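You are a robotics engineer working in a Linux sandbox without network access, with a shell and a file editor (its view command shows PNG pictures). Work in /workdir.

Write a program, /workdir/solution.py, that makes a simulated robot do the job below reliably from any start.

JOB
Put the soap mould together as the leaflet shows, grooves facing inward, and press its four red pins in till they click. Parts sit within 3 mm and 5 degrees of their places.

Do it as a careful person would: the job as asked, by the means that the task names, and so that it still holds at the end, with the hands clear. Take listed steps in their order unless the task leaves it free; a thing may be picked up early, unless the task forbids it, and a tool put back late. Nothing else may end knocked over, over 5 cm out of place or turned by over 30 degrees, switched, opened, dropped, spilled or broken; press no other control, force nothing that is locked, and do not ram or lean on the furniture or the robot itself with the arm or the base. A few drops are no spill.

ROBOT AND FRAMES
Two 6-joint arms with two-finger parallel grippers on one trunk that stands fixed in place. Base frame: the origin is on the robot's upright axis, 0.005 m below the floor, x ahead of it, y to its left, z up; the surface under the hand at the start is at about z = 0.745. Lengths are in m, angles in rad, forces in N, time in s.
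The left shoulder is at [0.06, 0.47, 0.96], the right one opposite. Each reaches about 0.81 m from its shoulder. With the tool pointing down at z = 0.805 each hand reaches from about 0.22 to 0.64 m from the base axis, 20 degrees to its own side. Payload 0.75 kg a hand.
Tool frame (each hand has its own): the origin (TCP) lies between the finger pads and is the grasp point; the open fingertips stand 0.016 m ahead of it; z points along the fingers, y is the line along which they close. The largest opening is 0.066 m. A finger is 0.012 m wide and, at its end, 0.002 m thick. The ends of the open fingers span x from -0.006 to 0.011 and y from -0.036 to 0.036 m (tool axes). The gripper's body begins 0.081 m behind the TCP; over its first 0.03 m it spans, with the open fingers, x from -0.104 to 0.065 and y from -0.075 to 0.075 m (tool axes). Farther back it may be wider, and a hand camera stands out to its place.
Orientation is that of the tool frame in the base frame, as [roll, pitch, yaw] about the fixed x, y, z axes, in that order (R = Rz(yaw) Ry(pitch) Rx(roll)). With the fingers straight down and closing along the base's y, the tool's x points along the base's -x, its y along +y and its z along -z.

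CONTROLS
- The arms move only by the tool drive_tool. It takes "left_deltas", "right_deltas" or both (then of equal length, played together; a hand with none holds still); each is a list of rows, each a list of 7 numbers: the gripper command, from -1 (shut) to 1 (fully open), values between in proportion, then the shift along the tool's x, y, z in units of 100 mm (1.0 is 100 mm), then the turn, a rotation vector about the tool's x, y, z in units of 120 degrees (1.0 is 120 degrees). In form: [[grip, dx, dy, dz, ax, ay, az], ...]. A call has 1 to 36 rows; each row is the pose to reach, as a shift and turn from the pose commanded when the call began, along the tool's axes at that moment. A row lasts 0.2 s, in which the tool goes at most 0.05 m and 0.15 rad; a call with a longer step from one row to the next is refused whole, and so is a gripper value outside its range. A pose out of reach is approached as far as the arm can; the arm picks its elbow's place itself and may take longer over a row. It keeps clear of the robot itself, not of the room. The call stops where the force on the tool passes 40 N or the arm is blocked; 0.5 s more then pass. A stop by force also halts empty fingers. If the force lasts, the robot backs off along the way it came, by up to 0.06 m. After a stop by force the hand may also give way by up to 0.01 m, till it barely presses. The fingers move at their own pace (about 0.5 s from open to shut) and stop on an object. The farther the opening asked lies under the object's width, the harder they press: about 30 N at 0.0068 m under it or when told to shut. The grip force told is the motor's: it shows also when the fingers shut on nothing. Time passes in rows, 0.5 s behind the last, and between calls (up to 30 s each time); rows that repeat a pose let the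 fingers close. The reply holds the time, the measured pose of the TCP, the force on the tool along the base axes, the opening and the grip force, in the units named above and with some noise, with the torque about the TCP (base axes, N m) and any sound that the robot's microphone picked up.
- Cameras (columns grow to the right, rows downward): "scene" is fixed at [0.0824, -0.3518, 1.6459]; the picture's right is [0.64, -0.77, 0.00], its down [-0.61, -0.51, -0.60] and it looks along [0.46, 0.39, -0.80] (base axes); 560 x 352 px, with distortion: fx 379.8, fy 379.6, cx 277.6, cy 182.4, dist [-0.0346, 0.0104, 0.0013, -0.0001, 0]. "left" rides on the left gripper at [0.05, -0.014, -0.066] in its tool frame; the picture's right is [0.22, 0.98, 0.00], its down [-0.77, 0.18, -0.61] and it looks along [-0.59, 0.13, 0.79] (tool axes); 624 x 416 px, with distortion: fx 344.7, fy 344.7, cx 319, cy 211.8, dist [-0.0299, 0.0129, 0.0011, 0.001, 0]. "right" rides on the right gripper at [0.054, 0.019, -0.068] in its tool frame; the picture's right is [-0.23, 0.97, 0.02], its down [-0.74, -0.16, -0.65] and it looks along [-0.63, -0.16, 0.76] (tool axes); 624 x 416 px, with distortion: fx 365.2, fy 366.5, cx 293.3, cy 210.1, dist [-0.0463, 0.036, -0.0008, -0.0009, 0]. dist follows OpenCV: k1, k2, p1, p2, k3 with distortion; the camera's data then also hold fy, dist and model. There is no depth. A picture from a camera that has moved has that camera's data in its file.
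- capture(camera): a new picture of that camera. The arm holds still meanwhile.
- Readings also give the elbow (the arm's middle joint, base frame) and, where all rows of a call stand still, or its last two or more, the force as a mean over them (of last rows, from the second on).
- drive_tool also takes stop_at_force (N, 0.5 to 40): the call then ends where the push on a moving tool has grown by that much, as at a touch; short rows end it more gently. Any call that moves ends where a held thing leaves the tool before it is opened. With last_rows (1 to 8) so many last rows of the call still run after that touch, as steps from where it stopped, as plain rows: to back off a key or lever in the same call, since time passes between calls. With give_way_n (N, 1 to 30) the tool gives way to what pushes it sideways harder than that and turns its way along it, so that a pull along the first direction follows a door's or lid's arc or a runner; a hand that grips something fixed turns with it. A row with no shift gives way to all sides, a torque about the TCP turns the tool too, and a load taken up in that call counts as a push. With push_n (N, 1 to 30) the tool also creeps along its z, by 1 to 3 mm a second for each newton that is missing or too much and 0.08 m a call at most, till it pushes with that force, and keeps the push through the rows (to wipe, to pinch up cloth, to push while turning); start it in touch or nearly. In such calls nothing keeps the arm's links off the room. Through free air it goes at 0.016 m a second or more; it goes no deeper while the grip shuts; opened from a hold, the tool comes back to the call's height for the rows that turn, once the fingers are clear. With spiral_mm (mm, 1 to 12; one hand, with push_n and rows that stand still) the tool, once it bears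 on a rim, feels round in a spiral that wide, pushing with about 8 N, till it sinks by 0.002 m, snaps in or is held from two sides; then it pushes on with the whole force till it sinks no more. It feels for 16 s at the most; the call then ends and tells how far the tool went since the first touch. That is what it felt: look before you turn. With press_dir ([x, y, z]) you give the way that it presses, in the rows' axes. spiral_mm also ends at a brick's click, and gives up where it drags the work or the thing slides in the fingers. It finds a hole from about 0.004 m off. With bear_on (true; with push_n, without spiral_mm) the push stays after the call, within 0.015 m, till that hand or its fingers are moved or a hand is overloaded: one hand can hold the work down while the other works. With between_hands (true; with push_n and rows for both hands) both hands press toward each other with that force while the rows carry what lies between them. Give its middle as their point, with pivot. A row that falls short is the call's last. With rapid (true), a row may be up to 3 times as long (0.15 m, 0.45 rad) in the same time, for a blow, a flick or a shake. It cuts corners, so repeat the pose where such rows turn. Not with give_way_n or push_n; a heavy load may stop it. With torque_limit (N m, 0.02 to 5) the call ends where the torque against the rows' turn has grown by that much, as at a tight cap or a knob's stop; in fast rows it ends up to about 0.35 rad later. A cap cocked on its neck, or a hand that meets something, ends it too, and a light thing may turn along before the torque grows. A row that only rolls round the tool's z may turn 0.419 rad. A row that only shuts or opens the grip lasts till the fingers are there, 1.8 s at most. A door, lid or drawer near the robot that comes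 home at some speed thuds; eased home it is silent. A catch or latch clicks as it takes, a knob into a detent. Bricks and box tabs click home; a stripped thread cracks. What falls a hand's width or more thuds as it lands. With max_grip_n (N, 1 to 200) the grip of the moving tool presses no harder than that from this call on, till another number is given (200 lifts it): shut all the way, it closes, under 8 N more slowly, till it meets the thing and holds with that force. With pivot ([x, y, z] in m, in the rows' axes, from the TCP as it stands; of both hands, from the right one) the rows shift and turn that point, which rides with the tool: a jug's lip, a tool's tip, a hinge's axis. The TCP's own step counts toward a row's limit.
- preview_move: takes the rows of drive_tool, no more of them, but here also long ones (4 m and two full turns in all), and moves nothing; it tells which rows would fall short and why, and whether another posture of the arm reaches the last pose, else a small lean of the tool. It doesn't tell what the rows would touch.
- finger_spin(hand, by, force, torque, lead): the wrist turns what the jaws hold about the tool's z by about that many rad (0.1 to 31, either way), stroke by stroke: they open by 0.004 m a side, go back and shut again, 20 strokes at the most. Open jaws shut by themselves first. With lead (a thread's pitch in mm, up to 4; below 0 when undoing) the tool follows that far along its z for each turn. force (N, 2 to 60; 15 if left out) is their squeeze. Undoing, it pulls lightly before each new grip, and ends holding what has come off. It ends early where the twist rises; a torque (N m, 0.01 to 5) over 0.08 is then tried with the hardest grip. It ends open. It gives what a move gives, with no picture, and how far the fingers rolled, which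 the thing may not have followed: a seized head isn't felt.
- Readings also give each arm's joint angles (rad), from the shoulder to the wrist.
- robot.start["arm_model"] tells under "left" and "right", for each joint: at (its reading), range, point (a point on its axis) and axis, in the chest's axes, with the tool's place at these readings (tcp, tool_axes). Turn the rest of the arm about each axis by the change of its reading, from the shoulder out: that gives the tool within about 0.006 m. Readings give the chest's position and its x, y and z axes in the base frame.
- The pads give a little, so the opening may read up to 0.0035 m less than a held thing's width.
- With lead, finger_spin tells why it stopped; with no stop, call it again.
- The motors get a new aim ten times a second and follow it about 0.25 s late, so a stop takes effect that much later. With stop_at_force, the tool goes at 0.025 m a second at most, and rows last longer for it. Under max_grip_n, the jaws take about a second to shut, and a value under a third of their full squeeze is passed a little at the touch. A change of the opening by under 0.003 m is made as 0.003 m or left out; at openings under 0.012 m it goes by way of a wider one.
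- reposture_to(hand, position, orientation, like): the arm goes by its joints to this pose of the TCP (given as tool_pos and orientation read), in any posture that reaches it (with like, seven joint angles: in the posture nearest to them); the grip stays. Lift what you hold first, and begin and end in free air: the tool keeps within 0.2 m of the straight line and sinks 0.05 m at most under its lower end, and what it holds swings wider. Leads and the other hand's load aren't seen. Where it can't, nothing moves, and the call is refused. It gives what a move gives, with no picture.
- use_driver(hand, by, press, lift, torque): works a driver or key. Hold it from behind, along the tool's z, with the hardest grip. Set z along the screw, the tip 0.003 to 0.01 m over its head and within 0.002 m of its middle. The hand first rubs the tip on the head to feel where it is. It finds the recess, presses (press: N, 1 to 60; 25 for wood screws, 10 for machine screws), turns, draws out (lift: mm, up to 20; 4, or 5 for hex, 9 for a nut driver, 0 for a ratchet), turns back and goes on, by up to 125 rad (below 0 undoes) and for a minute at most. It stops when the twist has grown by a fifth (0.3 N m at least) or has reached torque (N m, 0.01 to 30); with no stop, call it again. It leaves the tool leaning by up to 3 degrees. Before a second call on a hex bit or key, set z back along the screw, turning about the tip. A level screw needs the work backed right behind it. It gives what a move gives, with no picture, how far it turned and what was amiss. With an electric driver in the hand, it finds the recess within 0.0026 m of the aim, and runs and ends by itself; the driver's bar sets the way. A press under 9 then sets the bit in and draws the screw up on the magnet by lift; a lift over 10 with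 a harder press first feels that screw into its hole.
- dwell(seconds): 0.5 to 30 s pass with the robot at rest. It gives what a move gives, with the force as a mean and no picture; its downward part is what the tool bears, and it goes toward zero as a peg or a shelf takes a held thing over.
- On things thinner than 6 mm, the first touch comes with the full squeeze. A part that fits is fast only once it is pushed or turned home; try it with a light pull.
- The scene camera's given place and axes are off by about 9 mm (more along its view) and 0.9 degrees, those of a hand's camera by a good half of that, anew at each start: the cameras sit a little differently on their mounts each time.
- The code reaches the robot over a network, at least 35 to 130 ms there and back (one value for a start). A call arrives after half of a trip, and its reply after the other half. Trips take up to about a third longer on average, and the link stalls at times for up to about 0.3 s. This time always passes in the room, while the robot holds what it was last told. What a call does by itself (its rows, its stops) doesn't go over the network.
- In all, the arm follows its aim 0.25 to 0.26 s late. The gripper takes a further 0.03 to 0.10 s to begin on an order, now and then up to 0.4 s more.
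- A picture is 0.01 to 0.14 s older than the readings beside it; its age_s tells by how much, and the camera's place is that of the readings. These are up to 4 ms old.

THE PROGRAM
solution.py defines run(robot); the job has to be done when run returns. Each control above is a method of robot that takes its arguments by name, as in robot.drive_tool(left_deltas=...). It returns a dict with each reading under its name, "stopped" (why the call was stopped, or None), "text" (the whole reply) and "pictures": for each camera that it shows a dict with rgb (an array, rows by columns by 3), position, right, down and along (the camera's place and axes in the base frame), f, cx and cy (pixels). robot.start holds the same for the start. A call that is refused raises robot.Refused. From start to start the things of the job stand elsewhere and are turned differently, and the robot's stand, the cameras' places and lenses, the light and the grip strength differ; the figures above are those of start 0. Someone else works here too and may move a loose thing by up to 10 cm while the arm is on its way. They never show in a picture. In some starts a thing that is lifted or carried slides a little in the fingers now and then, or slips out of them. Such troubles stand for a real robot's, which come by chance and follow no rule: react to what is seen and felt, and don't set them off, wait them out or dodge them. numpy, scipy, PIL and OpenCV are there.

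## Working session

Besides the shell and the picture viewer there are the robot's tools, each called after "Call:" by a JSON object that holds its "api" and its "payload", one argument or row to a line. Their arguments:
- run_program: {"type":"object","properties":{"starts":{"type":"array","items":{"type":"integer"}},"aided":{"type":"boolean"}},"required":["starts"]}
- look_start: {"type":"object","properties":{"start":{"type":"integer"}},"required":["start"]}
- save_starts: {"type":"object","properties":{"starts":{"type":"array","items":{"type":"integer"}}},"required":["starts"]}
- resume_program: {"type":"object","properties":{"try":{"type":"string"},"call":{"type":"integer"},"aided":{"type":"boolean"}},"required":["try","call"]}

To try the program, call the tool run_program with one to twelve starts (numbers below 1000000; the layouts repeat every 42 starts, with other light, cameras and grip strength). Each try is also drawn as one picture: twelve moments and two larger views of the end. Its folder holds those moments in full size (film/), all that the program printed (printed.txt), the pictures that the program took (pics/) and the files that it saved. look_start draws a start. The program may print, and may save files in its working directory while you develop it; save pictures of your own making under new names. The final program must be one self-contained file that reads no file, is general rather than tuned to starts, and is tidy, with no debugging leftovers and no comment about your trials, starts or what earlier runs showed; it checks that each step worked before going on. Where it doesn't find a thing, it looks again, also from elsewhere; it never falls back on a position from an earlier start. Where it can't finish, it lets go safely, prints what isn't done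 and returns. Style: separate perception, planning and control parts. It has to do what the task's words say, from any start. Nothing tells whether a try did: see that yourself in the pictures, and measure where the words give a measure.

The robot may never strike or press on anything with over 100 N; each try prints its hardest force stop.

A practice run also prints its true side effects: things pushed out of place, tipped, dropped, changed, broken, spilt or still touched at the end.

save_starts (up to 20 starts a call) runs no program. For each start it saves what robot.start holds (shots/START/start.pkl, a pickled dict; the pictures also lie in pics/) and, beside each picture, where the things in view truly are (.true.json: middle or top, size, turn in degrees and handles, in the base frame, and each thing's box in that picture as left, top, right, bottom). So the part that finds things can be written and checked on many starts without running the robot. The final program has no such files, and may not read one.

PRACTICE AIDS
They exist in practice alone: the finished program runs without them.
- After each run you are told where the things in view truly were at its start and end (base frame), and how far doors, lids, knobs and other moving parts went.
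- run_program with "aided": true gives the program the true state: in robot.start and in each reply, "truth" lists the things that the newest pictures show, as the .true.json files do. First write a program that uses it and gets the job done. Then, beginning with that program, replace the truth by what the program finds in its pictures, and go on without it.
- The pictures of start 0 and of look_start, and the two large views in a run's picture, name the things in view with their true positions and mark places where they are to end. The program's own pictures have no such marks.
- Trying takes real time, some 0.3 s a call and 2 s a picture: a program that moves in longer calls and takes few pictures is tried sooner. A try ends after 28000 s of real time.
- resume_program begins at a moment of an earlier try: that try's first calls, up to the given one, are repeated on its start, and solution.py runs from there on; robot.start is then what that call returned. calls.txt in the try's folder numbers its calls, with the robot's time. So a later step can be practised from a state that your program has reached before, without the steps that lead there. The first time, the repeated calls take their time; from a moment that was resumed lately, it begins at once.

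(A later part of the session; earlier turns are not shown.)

```bash
cd /workdir && cat src/a_* src/b_* src/c_* | head -c 29000
```

```text
"""Assembles the soap mould: long walls, short walls, pins, long dividers, short dividers.

Both arms are first calibrated on pictures of the mould's base. One hand then carries each part,
by way of the table or of the other hand where reach demands it, while the free hand's camera
watches it into its place.

Sections: geometry, models, perception, planning, control, and the job itself.
"""
import itertools
from contextlib import suppress
from dataclasses import dataclass

import cv2
import numpy as np
from scipy.optimize import least_squares, linear_sum_assignment
from scipy.spatial.transform import Rotation

MM = 1e-3
DEG = np.pi / 180
SIDES = ("left", "right")


class Setback(Exception):
    """A step did not work out; the caller may look again and retry."""


# ==================================================================================================
# Geometry: poses are 4 x 4 matrices; a twist is a shift and a rotation vector along the base axes
# ==================================================================================================

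def frame(rotation=np.eye(3), position=(0, 0, 0)):
    rotation, position = np.asarray(rotation), np.asarray(position)
    pose = np.zeros(np.broadcast_shapes(rotation.shape[:-2], position.shape[:-1]) + (4, 4))
    pose[..., :3, :3], pose[..., :3, 3], pose[..., 3, 3] = rotation, position, 1
    return pose


def shift(x=0.0, y=0.0, z=0.0):
    return frame(position=np.stack(np.broadcast_arrays(x, y, z), -1))


def turn(axis, angle):
    i, j = {"x": (1, 2), "y": (2, 0), "z": (0, 1)}[axis]
    pose = np.zeros(np.shape(angle) + (4, 4)) + np.eye(4)
    pose[..., i, i] = pose[..., j, j] = np.cos(angle)
    pose[..., j, i], pose[..., i, j] = np.sin(angle), -np.sin(angle)
    return pose


def inverse(pose):
    back = np.swapaxes(pose[..., :3, :3], -1, -2)
    return frame(back, -(back @ pose[..., :3, 3:])[..., 0])


def apply(pose, points):
    """Points (n x 3, or a single one) carried by a pose or by each of a stack of poses."""
    points = np.asarray(points, float)
    if points.ndim == 1:
        return pose[..., :3, :3] @ points + pose[..., :3, 3]
    return points @ np.swapaxes(pose[..., :3, :3], -1, -2) + pose[..., None, :3, 3]


def nudge(pose, twist):
    """The pose shifted, and turned about its own origin, by a twist."""
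    twist = np.asarray(twist, float)
    spin = Rotation.from_rotvec(twist[..., 3:]).as_matrix()
    return frame(spin @ pose[..., :3, :3], pose[..., :3, 3] + twist[..., :3])


def offset(pose, origin):
    """The twist that nudges origin to pose."""
    spin = Rotation.from_matrix(pose[..., :3, :3] @ np.swapaxes(origin[..., :3, :3], -1, -2))
    return np.concatenate([pose[..., :3, 3] - origin[..., :3, 3], spin.as_rotvec()], -1)


def length(vectors):
    return np.linalg.norm(vectors, axis=-1)


def unit(vectors):
    return vectors / (length(vectors)[..., None] + 1e-12)


def grid(*axes):
    """All combinations of the given values, one to a row."""
    return np.stack(np.meshgrid(*axes, indexing="ij"), -1).reshape(-1, len(axes))


def span(reach, step):
    """Evenly spaced values from -reach to reach, with 0 among them."""
    count = int(round(reach / step))
    return np.arange(-count, count + 1) * step


def yaw_of(pose):
    return np.arctan2(pose[..., 1, 0], pose[..., 0, 0])


def box_distance(points, low, high):
    """Signed distance of points from an axis-aligned box."""
    beyond = np.maximum(low - points, points - high)
    x, y, z = beyond[..., 0], beyond[..., 1], beyond[..., 2]
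    outside = np.sqrt(np.maximum(x, 0) ** 2 + np.maximum(y, 0) ** 2 + np.maximum(z, 0) ** 2)
    return outside + np.minimum(np.maximum(np.maximum(x, y), z), 0)


def box_entry(origin, rays, low, high):
    """How far rays go till they enter an axis-aligned box (inf if never), and the same per axis."""
    a, b = (low - origin) / rays, (high - origin) / rays
    near, far = np.minimum(a, b), np.maximum(a, b)
    enter = np.maximum(np.maximum(near[..., 0], near[..., 1]), near[..., 2])
    leave = np.minimum(np.minimum(far[..., 0], far[..., 1]), far[..., 2])
    return np.where((enter < leave) & (leave > 0), enter, np.inf), near
# ==================================================================================================
# Models: the arms and hands
# ==================================================================================================

SHOULDER = {"left": (0.06, 0.47, 0.96), "right": (0.06, -0.47, 0.96)}
UPPER_ARM, ELBOW_CRANK, FOREARM, WRIST_TO_TCP = 0.30585, 0.19595, 0.3, 0.1998
JOINT_LOW = np.array([-1.9, -1.0, 0.48, -2.4, 0.28, -2.97])  # well off the ends and singularities
JOINT_HIGH = np.array([1.9, 1.2, 2.6, 2.4, 2.12, 2.97])
REST = np.array([0, -0.4, 2.15, 0, 1.3, 0])  # a posture out of the way
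PLATFORM = np.array([[-1, -1, 0], [0.183, 1, 0.826]])  # kept free round the robot's body
FINGERTIP = 0.016  # ahead of the TCP
FULL_OPENING, EMPTY_OPENING = 0.066, 0.0009

# Expected size of the errors that calibration finds: joint zeros, shoulder mount, camera mount.
ERROR_SPREAD = np.array([0.012] * 3 + [0.035] * 3 + [0.005, 0.005, 0.002, 0.004, 0.004]
                        + [0.005] * 3 + [0.005] * 3)

# Cross-sections of a finger: z, half width, inner face, outer face (from the edge of the opening).
FINGER = np.array([[16, 6, 0, 2.2], [0, 12, 1.2, 7.5], [-20, 20, 2.8, 14], [-42, 29, 4.5, 21],
                   [-55, 28, 5.5, 25], [-62, 20, 5.5, 25], [-73, 20, 5.5, 25]]) * MM
FINGER_BALLS = np.array([[0, 2, 10, 8], [0, 4, -1, 12], [0, 7, -15, 17], [-10, 11, -34, 18],
                         [10, 11, -34, 18], [0, 14, -58, 26]]) * MM
# Balls (x, y, z, radius) round the gripper's rail, its motor, the wrist and the spare camera.
HAND_BALLS = np.array(
    [[x, y, -85, 19] for x in (-14, 12) for y in (-62, -37, -12, 12, 37, 62)]
    + [[-14, 0, -116, 32], [0, 0, -155, 42], [0, 0, -200, 40], [-55, 0, -125, 18]]
    + [[x, y, z, 17] for x, z in ((-103, -112), (-82, -121)) for y in (-11, 11)]) * MM


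def link_frames(joints):
    """The frames of the six joints and of the TCP, from the shoulder."""
    q = np.moveaxis(np.asarray(joints), -1, 0)
    steps = (turn("z", q[0]), turn("y", q[1] + ELBOW_CRANK),
             shift(z=UPPER_ARM) @ turn("y", q[2] - ELBOW_CRANK), shift(z=FOREARM) @ turn("z", q[3]),
             turn("y", q[4]), turn("z", q[5]), shift(z=WRIST_TO_TCP))
    return list(itertools.accumulate(steps, np.matmul))


def solve_joints(tcp):
    """Elbow-up joint angles for TCP poses from the shoulder; the arm is straight where too short."""
    wrist = tcp[..., :3, 3] - WRIST_TO_TCP * tcp[..., :3, 2]
    x, y, z = np.moveaxis(wrist, -1, 0)
    cosine = (x * x + y * y + z * z - UPPER_ARM ** 2 - FOREARM ** 2) / (2 * UPPER_ARM * FOREARM)
    waist, bend = np.arctan2(y, x), np.arccos(np.clip(cosine, -1, 1))
    lean = (np.arctan2(np.hypot(x, y), z)
            - np.arctan2(FOREARM * np.sin(bend), UPPER_ARM + FOREARM * np.cos(bend)))
    rest = turn("y", -lean - bend) @ turn("z", -waist) @ tcp
    return np.stack([waist, lean - ELBOW_CRANK, bend + ELBOW_CRANK,
                     np.arctan2(rest[..., 1, 2], rest[..., 0, 2]),
                     np.arccos(np.clip(rest[..., 2, 2], -1, 1)),
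                     np.arctan2(rest[..., 2, 1], -rest[..., 2, 0])], -1)


def joint_margin(joints):
    """How far the tightest joint lies inside its working range."""
    return np.minimum(joints - JOINT_LOW, JOINT_HIGH - joints).min(-1)


def finger_points(opening, heights):
    """Points on the edges of the two fingers (2 x n x 3) at these heights along the tool's z."""
    half, inner, outer = (np.interp(-heights, -FINGER[:, 0], FINGER[:, k]) for k in (1, 2, 3))
    points = np.concatenate([np.c_[x, y + opening / 2, heights]
                             for x in (-half, half) for y in (inner, outer)])
    return np.array([points, points * [1, -1, 1]])


class Arm:
    """What is known of one arm: its calibration and its present posture."""

    def __init__(self, side, eye, picture):
        self.side, self.nominal_eye = side, eye
        self.picture = picture  # any one from its camera, for the lens's data
        self.joints = np.zeros(6)
        self.opening = FULL_OPENING
        self.load, self.hold = None, np.eye(4)  # the part in the hand, and its pose from the TCP
        self.failures = 0  # setbacks with the present grasp
        self.set_errors(np.zeros(len(ERROR_SPREAD)))

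    @property
    def rest(self):
        """The posture out of the way, turned a little inward."""
        return REST - [0.15 * np.sign(SHOULDER[self.side][1]), 0, 0, 0, 0, 0]

    def set_errors(self, errors):
        self.errors = errors
        self.mount = nudge(shift(*SHOULDER[self.side]), np.r_[errors[6:11], 0])
        self.eye = nudge(self.nominal_eye, errors[11:])

    def tool(self, joints=None):
        """Where the TCP truly is at these joint readings."""
        joints = self.joints if joints is None else joints
        return self.mount @ link_frames(joints + self.errors[:6])[-1]

    def camera(self, joints=None):
        return self.tool(joints) @ self.eye

    def solve(self, tool):
        return solve_joints(inverse(self.mount) @ tool) - self.errors[:6]

    def jacobian(self, point):
        """The twist (6 x 6, about a point) that each joint gives in the present posture."""
        links = self.mount @ np.array(link_frames(self.joints + self.errors[:6])[:6])
        axes = links[range(6), :3, [2, 1, 1, 2, 1, 2]]
        return np.c_[np.cross(axes, point - links[:, :3, 3]), axes].T

    def hand_balls(self, opening):
        """Balls (x, y, z, radius) round the hand, in the tool's frame; the fingers' come first."""
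        fingers = FINGER_BALLS + [0, opening / 2, 0, 0]
        camera = np.r_[apply(self.eye, [0, 0, -0.012]), 0.016]
        return np.vstack([fingers, fingers * [1, -1, 1, 1], camera, HAND_BALLS])

    def clears(self, part, grasps):
        """For which grasps, given in the part's frame, the hand's body stays off the part."""
        body = self.hand_balls(0)[2 * len(FINGER_BALLS):]
        return (part.distance(apply(part.pose @ grasps, body[:, :3])) - body[:, 3]).min(1) > 0.004

    def balls(self, joints=None, opening=None, loaded=False):
        """Centres and radii of coarse balls round the whole arm, in one posture or in many."""
        joints = self.joints if joints is None else joints
        hand = self.hand_balls(self.opening if opening is None else opening)
        if loaded and self.load:
            load = self.load.balls()
            hand = np.r_[hand, np.c_[apply(self.hold, load[:, :3]), load[:, 3]]]
        links = link_frames(joints + self.errors[:6])
        forearm = np.outer(np.linspace(0, 0.85 * FOREARM, 7), [0, 0, 1])
        centres = np.concatenate([apply(self.mount @ links[-1], hand[:, :3]),
                                  apply(self.mount @ links[2], forearm)], -2)
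        return centres, np.r_[hand[:, 3], [0.045] * len(forearm)]
# ==================================================================================================
# Models: the kit. Measures are in mm; all of them scale together by a factor that is measured.
# A flat part has x along it, z up and its origin under its middle; a wall's grooves face +y.
# A pin has its origin at its point and z toward its head.
# ==================================================================================================

BOARD, LINER = (287.4, 222.3, 16.75), (212.0, 148.6, 3.9)
CORNER_X, CORNER_Y = 114.0, 82.3  # the pins' holes
WALL_THICKNESS, WALL_HEIGHT = 15.3, 41.8
NOTCH_WIDTH, NOTCH_DEPTH = 17.15, 21.5
NOTCH_PLAY, LINER_PLAY = 0.9, 0.35  # from its place, how far a wall may shift in a notch or to the liner
GROOVE_WIDTH, GROOVE_DEPTH = 4.4, 3.83
LONG_GROOVES, SHORT_GROOVES = (-64.5, -21.5, 21.5, 64.5), (-25.4, 25.4)
DIVIDER_THICKNESS, DIVIDER_HEIGHT, SLOT_WIDTH, SLOT_DEPTH = 3.0, 36.9, 3.6, 19.3
PIN_LENGTH, PIN_RADIUS, HEAD_LENGTH, HEAD_RADIUS = 70.0, 3.55, 18.3, 9.55
RIM, LAP, SHAFT = BOARD[2] + WALL_HEIGHT, WALL_HEIGHT - NOTCH_DEPTH, PIN_LENGTH - HEAD_LENGTH
PIN_SLOPE = (HEAD_RADIUS - PIN_RADIUS) / SHAFT  # of a pin that lies flat
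PIN_RIMS = ((1.8, 0.0, "steel", -90, -20),  # radius, z, material, how the faces below and above it slope
            (9.2, 52.0, "red", -90, 0), (9.55, 67.0, "red", 0, 45), (6.6, 70.0, "red", 45, 90))
BLOCK, HOLDER = (172.3, 34.3, 32.0), (176.3, 95.6, 18.6)
HOLDER_FLOOR = 8.8
LEAFLET, LEAFLET_LEAN = (460.0, 30.0, 350.0), 33 * DEG  # generous: it is only to be kept clear of

COLOURS = {"mat": (95, 140, 105), "wall": (230, 170, 105), "board": (185, 128, 90),
           "white": (235, 235, 232), "blue": (95, 160, 215), "red": (220, 50, 60),
           "steel": (190, 185, 180), "block": (125, 90, 70), "holder": (80, 60, 52),
           "hole": (45, 30, 20)}
MATERIAL = {name: index for index, name in enumerate(COLOURS)}
UNPAINTED = -1


def edge_samples(points, tangents, weight, paint=UNPAINTED):
    """Rows of point, tangent, weight, and the material that is known to lie on the left."""
    rows = np.empty((len(points), 8))
    rows[:, :3], rows[:, 3:6], rows[:, 6], rows[:, 7] = points * MM, tangents, weight, paint
    return rows


def circle(count):
    """Radial and tangential unit vectors round the z axis."""
    spokes = turn("z", np.arange(count) * 2 * np.pi / count)
    return spokes[:, :3, 0], spokes[:, :3, 1]


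class Shape:
    """A rigid shape: boxes that fill it, and sample points on its edges."""
    softness = 0.0  # how blurred its edges look

    def __init__(self):
        self.boxes = np.empty((0, 2, 3))
        self.materials = np.empty(0, int)
        self.samples = np.empty((0, 8))

    def outline(self, eye):
        """The edge samples that may show from this point of view."""
        return self.samples

    def add_box(self, low, high, material):
        self.boxes = np.concatenate([self.boxes, np.array([[low, high]]) * MM])
        self.materials = np.append(self.materials, MATERIAL[material])
        self.low, self.high = self.boxes[:, 0].min(0), self.boxes[:, 1].max(0)

    def add_edge(self, start, end, weight, trim):
        size, along = length(end - start), unit(end - start)
        trim = min(trim, size / 2)
        count = max(1, round((size - 2 * trim) / (1.2 if size < 6 else 2 if size < 20 else 4)))
        places = trim + (np.arange(count) + 0.5) / count * (size - 2 * trim)
        self.samples = np.r_[self.samples, edge_samples(start + np.outer(places, along), along, weight)]

    def add_holes(self, centres, radius):
        radial, tangent = circle(14)
        rims = [edge_samples(c + radius * radial, tangent, 1.5, MATERIAL["hole"]) for c in centres]
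        self.samples = np.vstack([self.samples, *rims])
        return self

    def add_solid(self, size, material, cuts=(), floor=0.0, trim=1.0, top=1.0, foot=0.3, upright=1.0):
        """A block less some box-shaped cuts; top, foot and upright weigh its kinds of edges."""
        low = np.array([-size[0] / 2, -size[1] / 2, floor])
        bounds = np.clip(np.reshape([(low, low + size), *cuts], (-1, 3)), low, low + size)
        planes = [np.unique(column) for column in bounds.T]
        middles = np.stack(np.meshgrid(*[(p[1:] + p[:-1]) / 2 for p in planes], indexing="ij"), -1)
        filled = np.ones(middles.shape[:3], bool)
        for cut_low, cut_high in cuts:
            filled &= ~((middles > cut_low) & (middles < cut_high)).all(-1)
        for i, layer in enumerate(filled):
            j, k = np.nonzero(layer)
            self.add_box((planes[0][i], planes[1][j.min()], planes[2][k.min()]),
                         (planes[0][i + 1], planes[1][j.max() + 1], planes[2][k.max() + 1]), material)
        for axis in range(3):
            cells = np.moveaxis(np.pad(filled, 1), axis, 2).astype(int)
            convex = cells[1:, 1:] + cells[:-1, 1:] + cells[1:, :-1] + cells[:-1, :-1] == 1
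            ends = np.argwhere(np.diff(convex, axis=2))
            ends = np.insert(ends[:, :2], axis, ends[:, 2], axis=1)
            for start, end in np.stack([planes[k][ends[:, k]] for k in range(3)], -1).reshape(-1, 2, 3):
                weight = upright if axis == 2 else foot if start[2] == floor else top
                if weight:
                    self.add_edge(start, end, weight, trim)
        return self


class PinShape(Shape):
    """A round pin, whose outline depends on the point of view."""
    softness = 0.8 * MM

    def __init__(self):
        super().__init__()
        neck, head = PIN_LENGTH - HEAD_LENGTH, 0.95 * HEAD_RADIUS
        self.add_box((-PIN_RADIUS, -PIN_RADIUS, 0), (PIN_RADIUS, PIN_RADIUS, neck), "steel")
        self.add_box((-head, -head, neck), (head, head, PIN_LENGTH), "red")

    def outline(self, eye):
        eye, neck, up = eye / MM, PIN_LENGTH - HEAD_LENGTH, np.array([0, 0, 1.0])
        facing, rows = unit(eye * [1, 1, 0]), []
        for sign in (-1, 1):
            aside = sign * np.cross(up, facing)
            shaft = PIN_RADIUS * aside + np.outer(np.arange(6, neck - 1, 1.5), up)
            to_head, rays = (neck + HEAD_LENGTH / 2) * up - shaft, unit(eye - shaft)
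            clear = length(np.cross(to_head, rays)) > 1.3 * HEAD_RADIUS
            rows.append(edge_samples(shaft[clear], sign * up, 0.5, MATERIAL["steel"]))
            flank = HEAD_RADIUS * aside + np.outer(np.arange(neck + 2, PIN_LENGTH - 3.5, 1.2), up)
            rows.append(edge_samples(flank, sign * up, 1.0, MATERIAL["red"]))
        for radius, height, material, *slopes in PIN_RIMS:
            radial, tangent = circle(int(8 + 3.4 * radius))
            rim = radius * radial + height * up
            lower, upper = (((np.cos(slope) * radial + np.sin(slope) * up) * (eye - rim)).sum(1) > 0
                            for slope in np.radians(slopes))
            shows = (lower != upper) & ((height > neck + 2) | (radial @ facing > -0.9))
            way = np.where(upper, 1, -1)[shows, None]
            rows.append(edge_samples(rim[shows], way * tangent[shows], 1.0, MATERIAL[material]))
        return np.vstack(rows)


def wall_shape(size, corner, grooves, notch_up):
    cuts = [((x - GROOVE_WIDTH / 2, WALL_THICKNESS / 2 - GROOVE_DEPTH, -1),
             (x + GROOVE_WIDTH / 2, 99, 99)) for x in grooves]
    bottom, top = (WALL_HEIGHT - NOTCH_DEPTH, 99) if notch_up else (-1, NOTCH_DEPTH)
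    cuts += [((x - NOTCH_WIDTH / 2, -99, bottom), (x + NOTCH_WIDTH / 2, 99, top))
             for x in (-corner, corner)]
    shape = Shape().add_solid((size, WALL_THICKNESS, WALL_HEIGHT), "wall", cuts)
    return shape.add_holes(grid((-corner, corner), [0], [bottom if notch_up else WALL_HEIGHT]), 4.3)


def divider_shape(size, material, slots, slots_up):
    bottom, top = (DIVIDER_HEIGHT - SLOT_DEPTH, 99) if slots_up else (-1, SLOT_DEPTH)
    cuts = [((x - SLOT_WIDTH / 2, -99, bottom), (x + SLOT_WIDTH / 2, 99, top)) for x in slots]
    return Shape().add_solid((size, DIVIDER_THICKNESS, DIVIDER_HEIGHT), material, cuts)


SHAPES = {
    "base": Shape().add_solid(BOARD, "board", trim=8, top=0.6, foot=0.25, upright=0)
                   .add_solid(LINER, "white", floor=BOARD[2], trim=3, foot=0, upright=0)
                   .add_holes(grid((-CORNER_X, CORNER_X), (-CORNER_Y, CORNER_Y), [BOARD[2]]), 4.0),
    "long wall": wall_shape(270.0, CORNER_X, LONG_GROOVES, True),
    "short wall": wall_shape(206.5, CORNER_Y, SHORT_GROOVES, False),
    "long divider": divider_shape(218.2, "white", LONG_GROOVES, True),
    "short divider": divider_shape(154.9, "blue", SHORT_GROOVES, False),
    "pin": PinShape(),
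    "block": Shape().add_solid(BLOCK, "block", trim=4, upright=0)
                    .add_holes(grid(LONG_GROOVES, [0], [BLOCK[2]]), 4.15),
    "holder": Shape().add_solid(HOLDER, "holder", trim=4, top=0.5, foot=0.15, upright=0),
    "leaflet": Shape().add_solid(LEAFLET, "white", top=0, foot=0, upright=0),
}


def seat(x, y, z, degrees=0):
    return shift(x * MM, y * MM, z * MM) @ turn("z", degrees * DEG)


# Where the parts belong on the base, in the leaflet's order. The base's +y points away from the robot.
SEATS = {
    "long wall": [seat(0, CORNER_Y, BOARD[2], 180), seat(0, -CORNER_Y, BOARD[2])],
    "short wall": [seat(CORNER_X, 0, BOARD[2], 90), seat(-CORNER_X, 0, BOARD[2], -90)],
    "pin": [seat(x, y, RIM - SHAFT) for y in (CORNER_Y, -CORNER_Y) for x in (-CORNER_X, CORNER_X)],
    "long divider": [seat(0, y, RIM - DIVIDER_HEIGHT) for y in SHORT_GROOVES[::-1]],
    "short divider": [seat(x, 0, RIM - DIVIDER_HEIGHT, 90) for x in LONG_GROOVES],
}
# The heights over its seat at which each kind has to slip into, or past, the parts of another kind.
GATES = {
    "long wall": ((LINER[2], "base"),),
    "short wall": ((WALL_HEIGHT, "long wall"), (LAP, "long wall"), (LINER[2], "base")),
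    "pin": ((SHAFT, "short wall"),),
    "long divider": ((DIVIDER_HEIGHT, "short wall"),),
    "short divider": ((DIVIDER_HEIGHT, "long wall"), (DIVIDER_HEIGHT - SLOT_DEPTH, "long divider")),
}


class Part:
    """One thing on the table, where it is believed to be."""

    def __init__(self, kind, pose, scale, seat=None):
        self.kind, self.pose, self.scale = kind, pose, scale
        self.seat = seat  # its index in SEATS once it is in the mould
        self.checked = False  # whether it has been seen to sit there properly
        self.quality = 1.0  # of the fit by which it was found
        self.pushes = 0  # that it has had to make it drop home

    @property
    def shape(self):
        return SHAPES[self.kind]

    @property
    def size(self):
        return (self.shape.high - self.shape.low) * self.scale

    @property
    def middle(self):
        return apply(self.pose, [0, 0, self.size[2] / 2])

    @property
    def top(self):
        return apply(self.pose, [0, 0, self.size[2]])

    @property
    def marks(self):
        """The points, in its own frame, by which its place is judged: the leading ones, then its top."""
        x, _, z = self.size
        ends = [[0, 0, 0]] if self.kind == "pin" else [[-x / 2, 0, 0], [x / 2, 0, 0]]
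        return np.array(ends + [[0, 0, z]])

    def balls(self):
        """Balls (x, y, z, radius) that roughly fill the part, in its own frame."""
        x, y, z = self.size
        if self.kind == "pin":
            shaft = [[0, 0, h, PIN_RADIUS] for h in range(3, 52, 8)]
            head = [0, 0, PIN_LENGTH - HEAD_LENGTH / 2, HEAD_RADIUS]
            return np.array(shaft + [head]) * MM * self.scale
        radius = min(y, z) / 2
        rows = [np.linspace(radius, side - radius, int((side - 2 * radius) / 0.014 + 1.9))
                for side in (x, y, z)]
        return grid(*rows, [radius]) - [x / 2, y / 2, 0, 0]

    def gap_to(self, other):
        balls = self.balls()
        return (other.distance(apply(self.pose, balls[:, :3])) - balls[:, 3]).min()

    def distance(self, points):
        """Signed distance of points from the part, leaving out its notches and grooves."""
        local = apply(inverse(self.pose), points) / self.scale
        shape = self.shape
        boxes = shape.boxes if len(shape.boxes) <= 2 else [(shape.low, shape.high)]
        return np.minimum.reduce([box_distance(local, *box) for box in boxes]) * self.scale


class Bench:
    """The robot's arms, the table and the things on it."""

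    def __init__(self, arms, table):
        self.arms, self.table = arms, table
        self.base, self.parts = None, []
        self.homes = {}  # the base and the block as they stood before they were moved
        self.outline = None  # of the table's top
        self.fence = np.array([0.2, -0.98, 0]), 0.62  # a wary guess at the room's wall, till it is seen
        self.setbacks, self.dice = 0, np.random.default_rng(0)

    def other(self, arm):
        return self.arms[arm is self.arms[0]]

    @property
    def mould(self):
        return [self.base] + [part for part in self.parts if part.seat is not None]

    @property
    def resting(self):
        return [part for part in self.parts if all(part is not arm.load for arm in self.arms)]

    @property
    def loose(self):
        return [part for part in self.resting if part.seat is None and part.kind not in ("base", "leaflet")]

    @property
    def open_seats(self):
        taken = [(part.kind, part.seat) for part in self.parts if part.checked]
        return [(kind, k) for kind in SEATS for k in range(len(SEATS[kind])) if (kind, k) not in taken]

    @property
    def due_seats(self):
        """The open seats whose turn it is."""
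        return [seat for seat in self.open_seats if seat[0] == self.open_seats[0][0]]

    def whim(self, count):
        """Random costs, growing with the setbacks in a row, so that a plan that failed isn't repeated."""
        return self.setbacks * self.dice.random(count)

    def inset(self, point):
        """How far a point lies inside the table's outline."""
        return cv2.pointPolygonTest(self.outline, (float(point[0]), float(point[1])), True)

    def seat_pose(self, kind, index):
        local = SEATS[kind][index]
        return self.base.pose @ frame(local[:3, :3], local[:3, 3] * self.base.scale)

    def misses(self, part):
        """How far a seated part's marks are off their places, along the seat's axes."""
        return apply(inverse(self.seat_pose(part.kind, part.seat)) @ part.pose, part.marks) - part.marks

    def sits(self, part):
        """Whether a seated part is near enough its place; all but bare long walls are held in it if down."""
        bare = part.kind == "long wall" and self.is_free(part)
        limits = (5, 5, 2.4) if not bare else (2.2, 3.6, 2.4) if part.checked else (1.6, 2.6, 2.4)
        misses = self.misses(part) / MM
        return (np.c_[np.abs(misses[:, :2]), misses[:, 2]] < limits).all()

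    def is_free(self, part):
        """Whether a seated part could be taken out again."""
        covered = any(mate == part.kind for other in self.mould[1:] for _, mate in GATES[other.kind])
        return not covered and part.kind != "pin"

    def judge(self, part):
        """Counts a part that has been measured in its seat as done, as yet to be pushed, or as loose."""
        note("PLACED", part.kind, part.seat, self.sits(part), self.misses(part) / MM)  #DBG
        if part.kind == "pin":
            *aside, height = self.misses(part)[0] / MM
            stays = length(aside) < 5
            part.checked = stays and height < (2.5 if part.checked else 1.0)
        else:
            part.checked = self.sits(part) or not self.is_free(part)
            lodged = (np.abs(self.misses(part)) < np.array([14, 6, LAP + 7]) * MM).all()
            stays = part.checked or lodged and part.kind == "short wall"
        part.seat = part.seat if stays else None

    def crossings(self, kind, index, gate):
        """Where a seat meets the parts at one of its gates: the points as they should be and as they are."""
        seat, (height, mate_kind), pairs = self.seat_pose(kind, index), gate, []
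        if mate_kind == "base":
            reach = np.abs(SEATS[kind][index][:3, 0]) @ LINER / 2
            return np.array([apply(seat, grid((-reach, reach), [0], [height]) * MM * self.base.scale)] * 2)
        for mate in self.mould[1:]:
            home = self.seat_pose(mate.kind, mate.seat)
            along, across, up = apply(inverse(home) @ seat, [0, 0, height * MM * mate.scale])
            if mate.kind == mate_kind and (kind != "pin" or abs(across) < 0.01):
                pairs.append([apply(pose, [along, 0, up]) for pose in (home, mate.pose)])
        return np.swapaxes(pairs, 0, 1)

    def berth(self, kind, index, gate):
        """A seat's pose, moved with the parts that it meets at one of its gates."""
        points = self.crossings(kind, index, gate)[..., :2]
        (proper, actual), lines = points.mean(1), (points[:, -1] - points[:, 0]) @ [1, 1j]
        motion = shift(*actual) @ turn("z", np.angle(lines[1] * lines[0].conj())) @ shift(*-proper)
        return motion @ self.seat_pose(kind, index)

    def clearance(self, centres, radii, ignore=(), table=True):
        """How far each set of balls stays from the furniture and the resting things."""
        gaps = np.minimum(centres[..., 2] - self.table if table else 1.0, box_distance(centres, *PLATFORM))
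        gaps = np.minimum(gaps, self.fence[1] - centres @ self.fence[0])
        for part in self.resting:
            if part not in ignore:
                corners = apply(part.pose, grid(*zip(part.shape.low, part.shape.high)) * part.scale)
                low, high = corners.min(0) - 0.08, corners.max(0) + 0.08
                near = (centres[..., 2] < high[2]) & (centres[..., 0] > low[0])
                near &= (centres[..., 1] > low[1]) & (centres[..., 1] < high[1])
                gaps[near] = np.minimum(gaps[near], part.distance(centres[near]))
        return (gaps - radii).min(-1)
```

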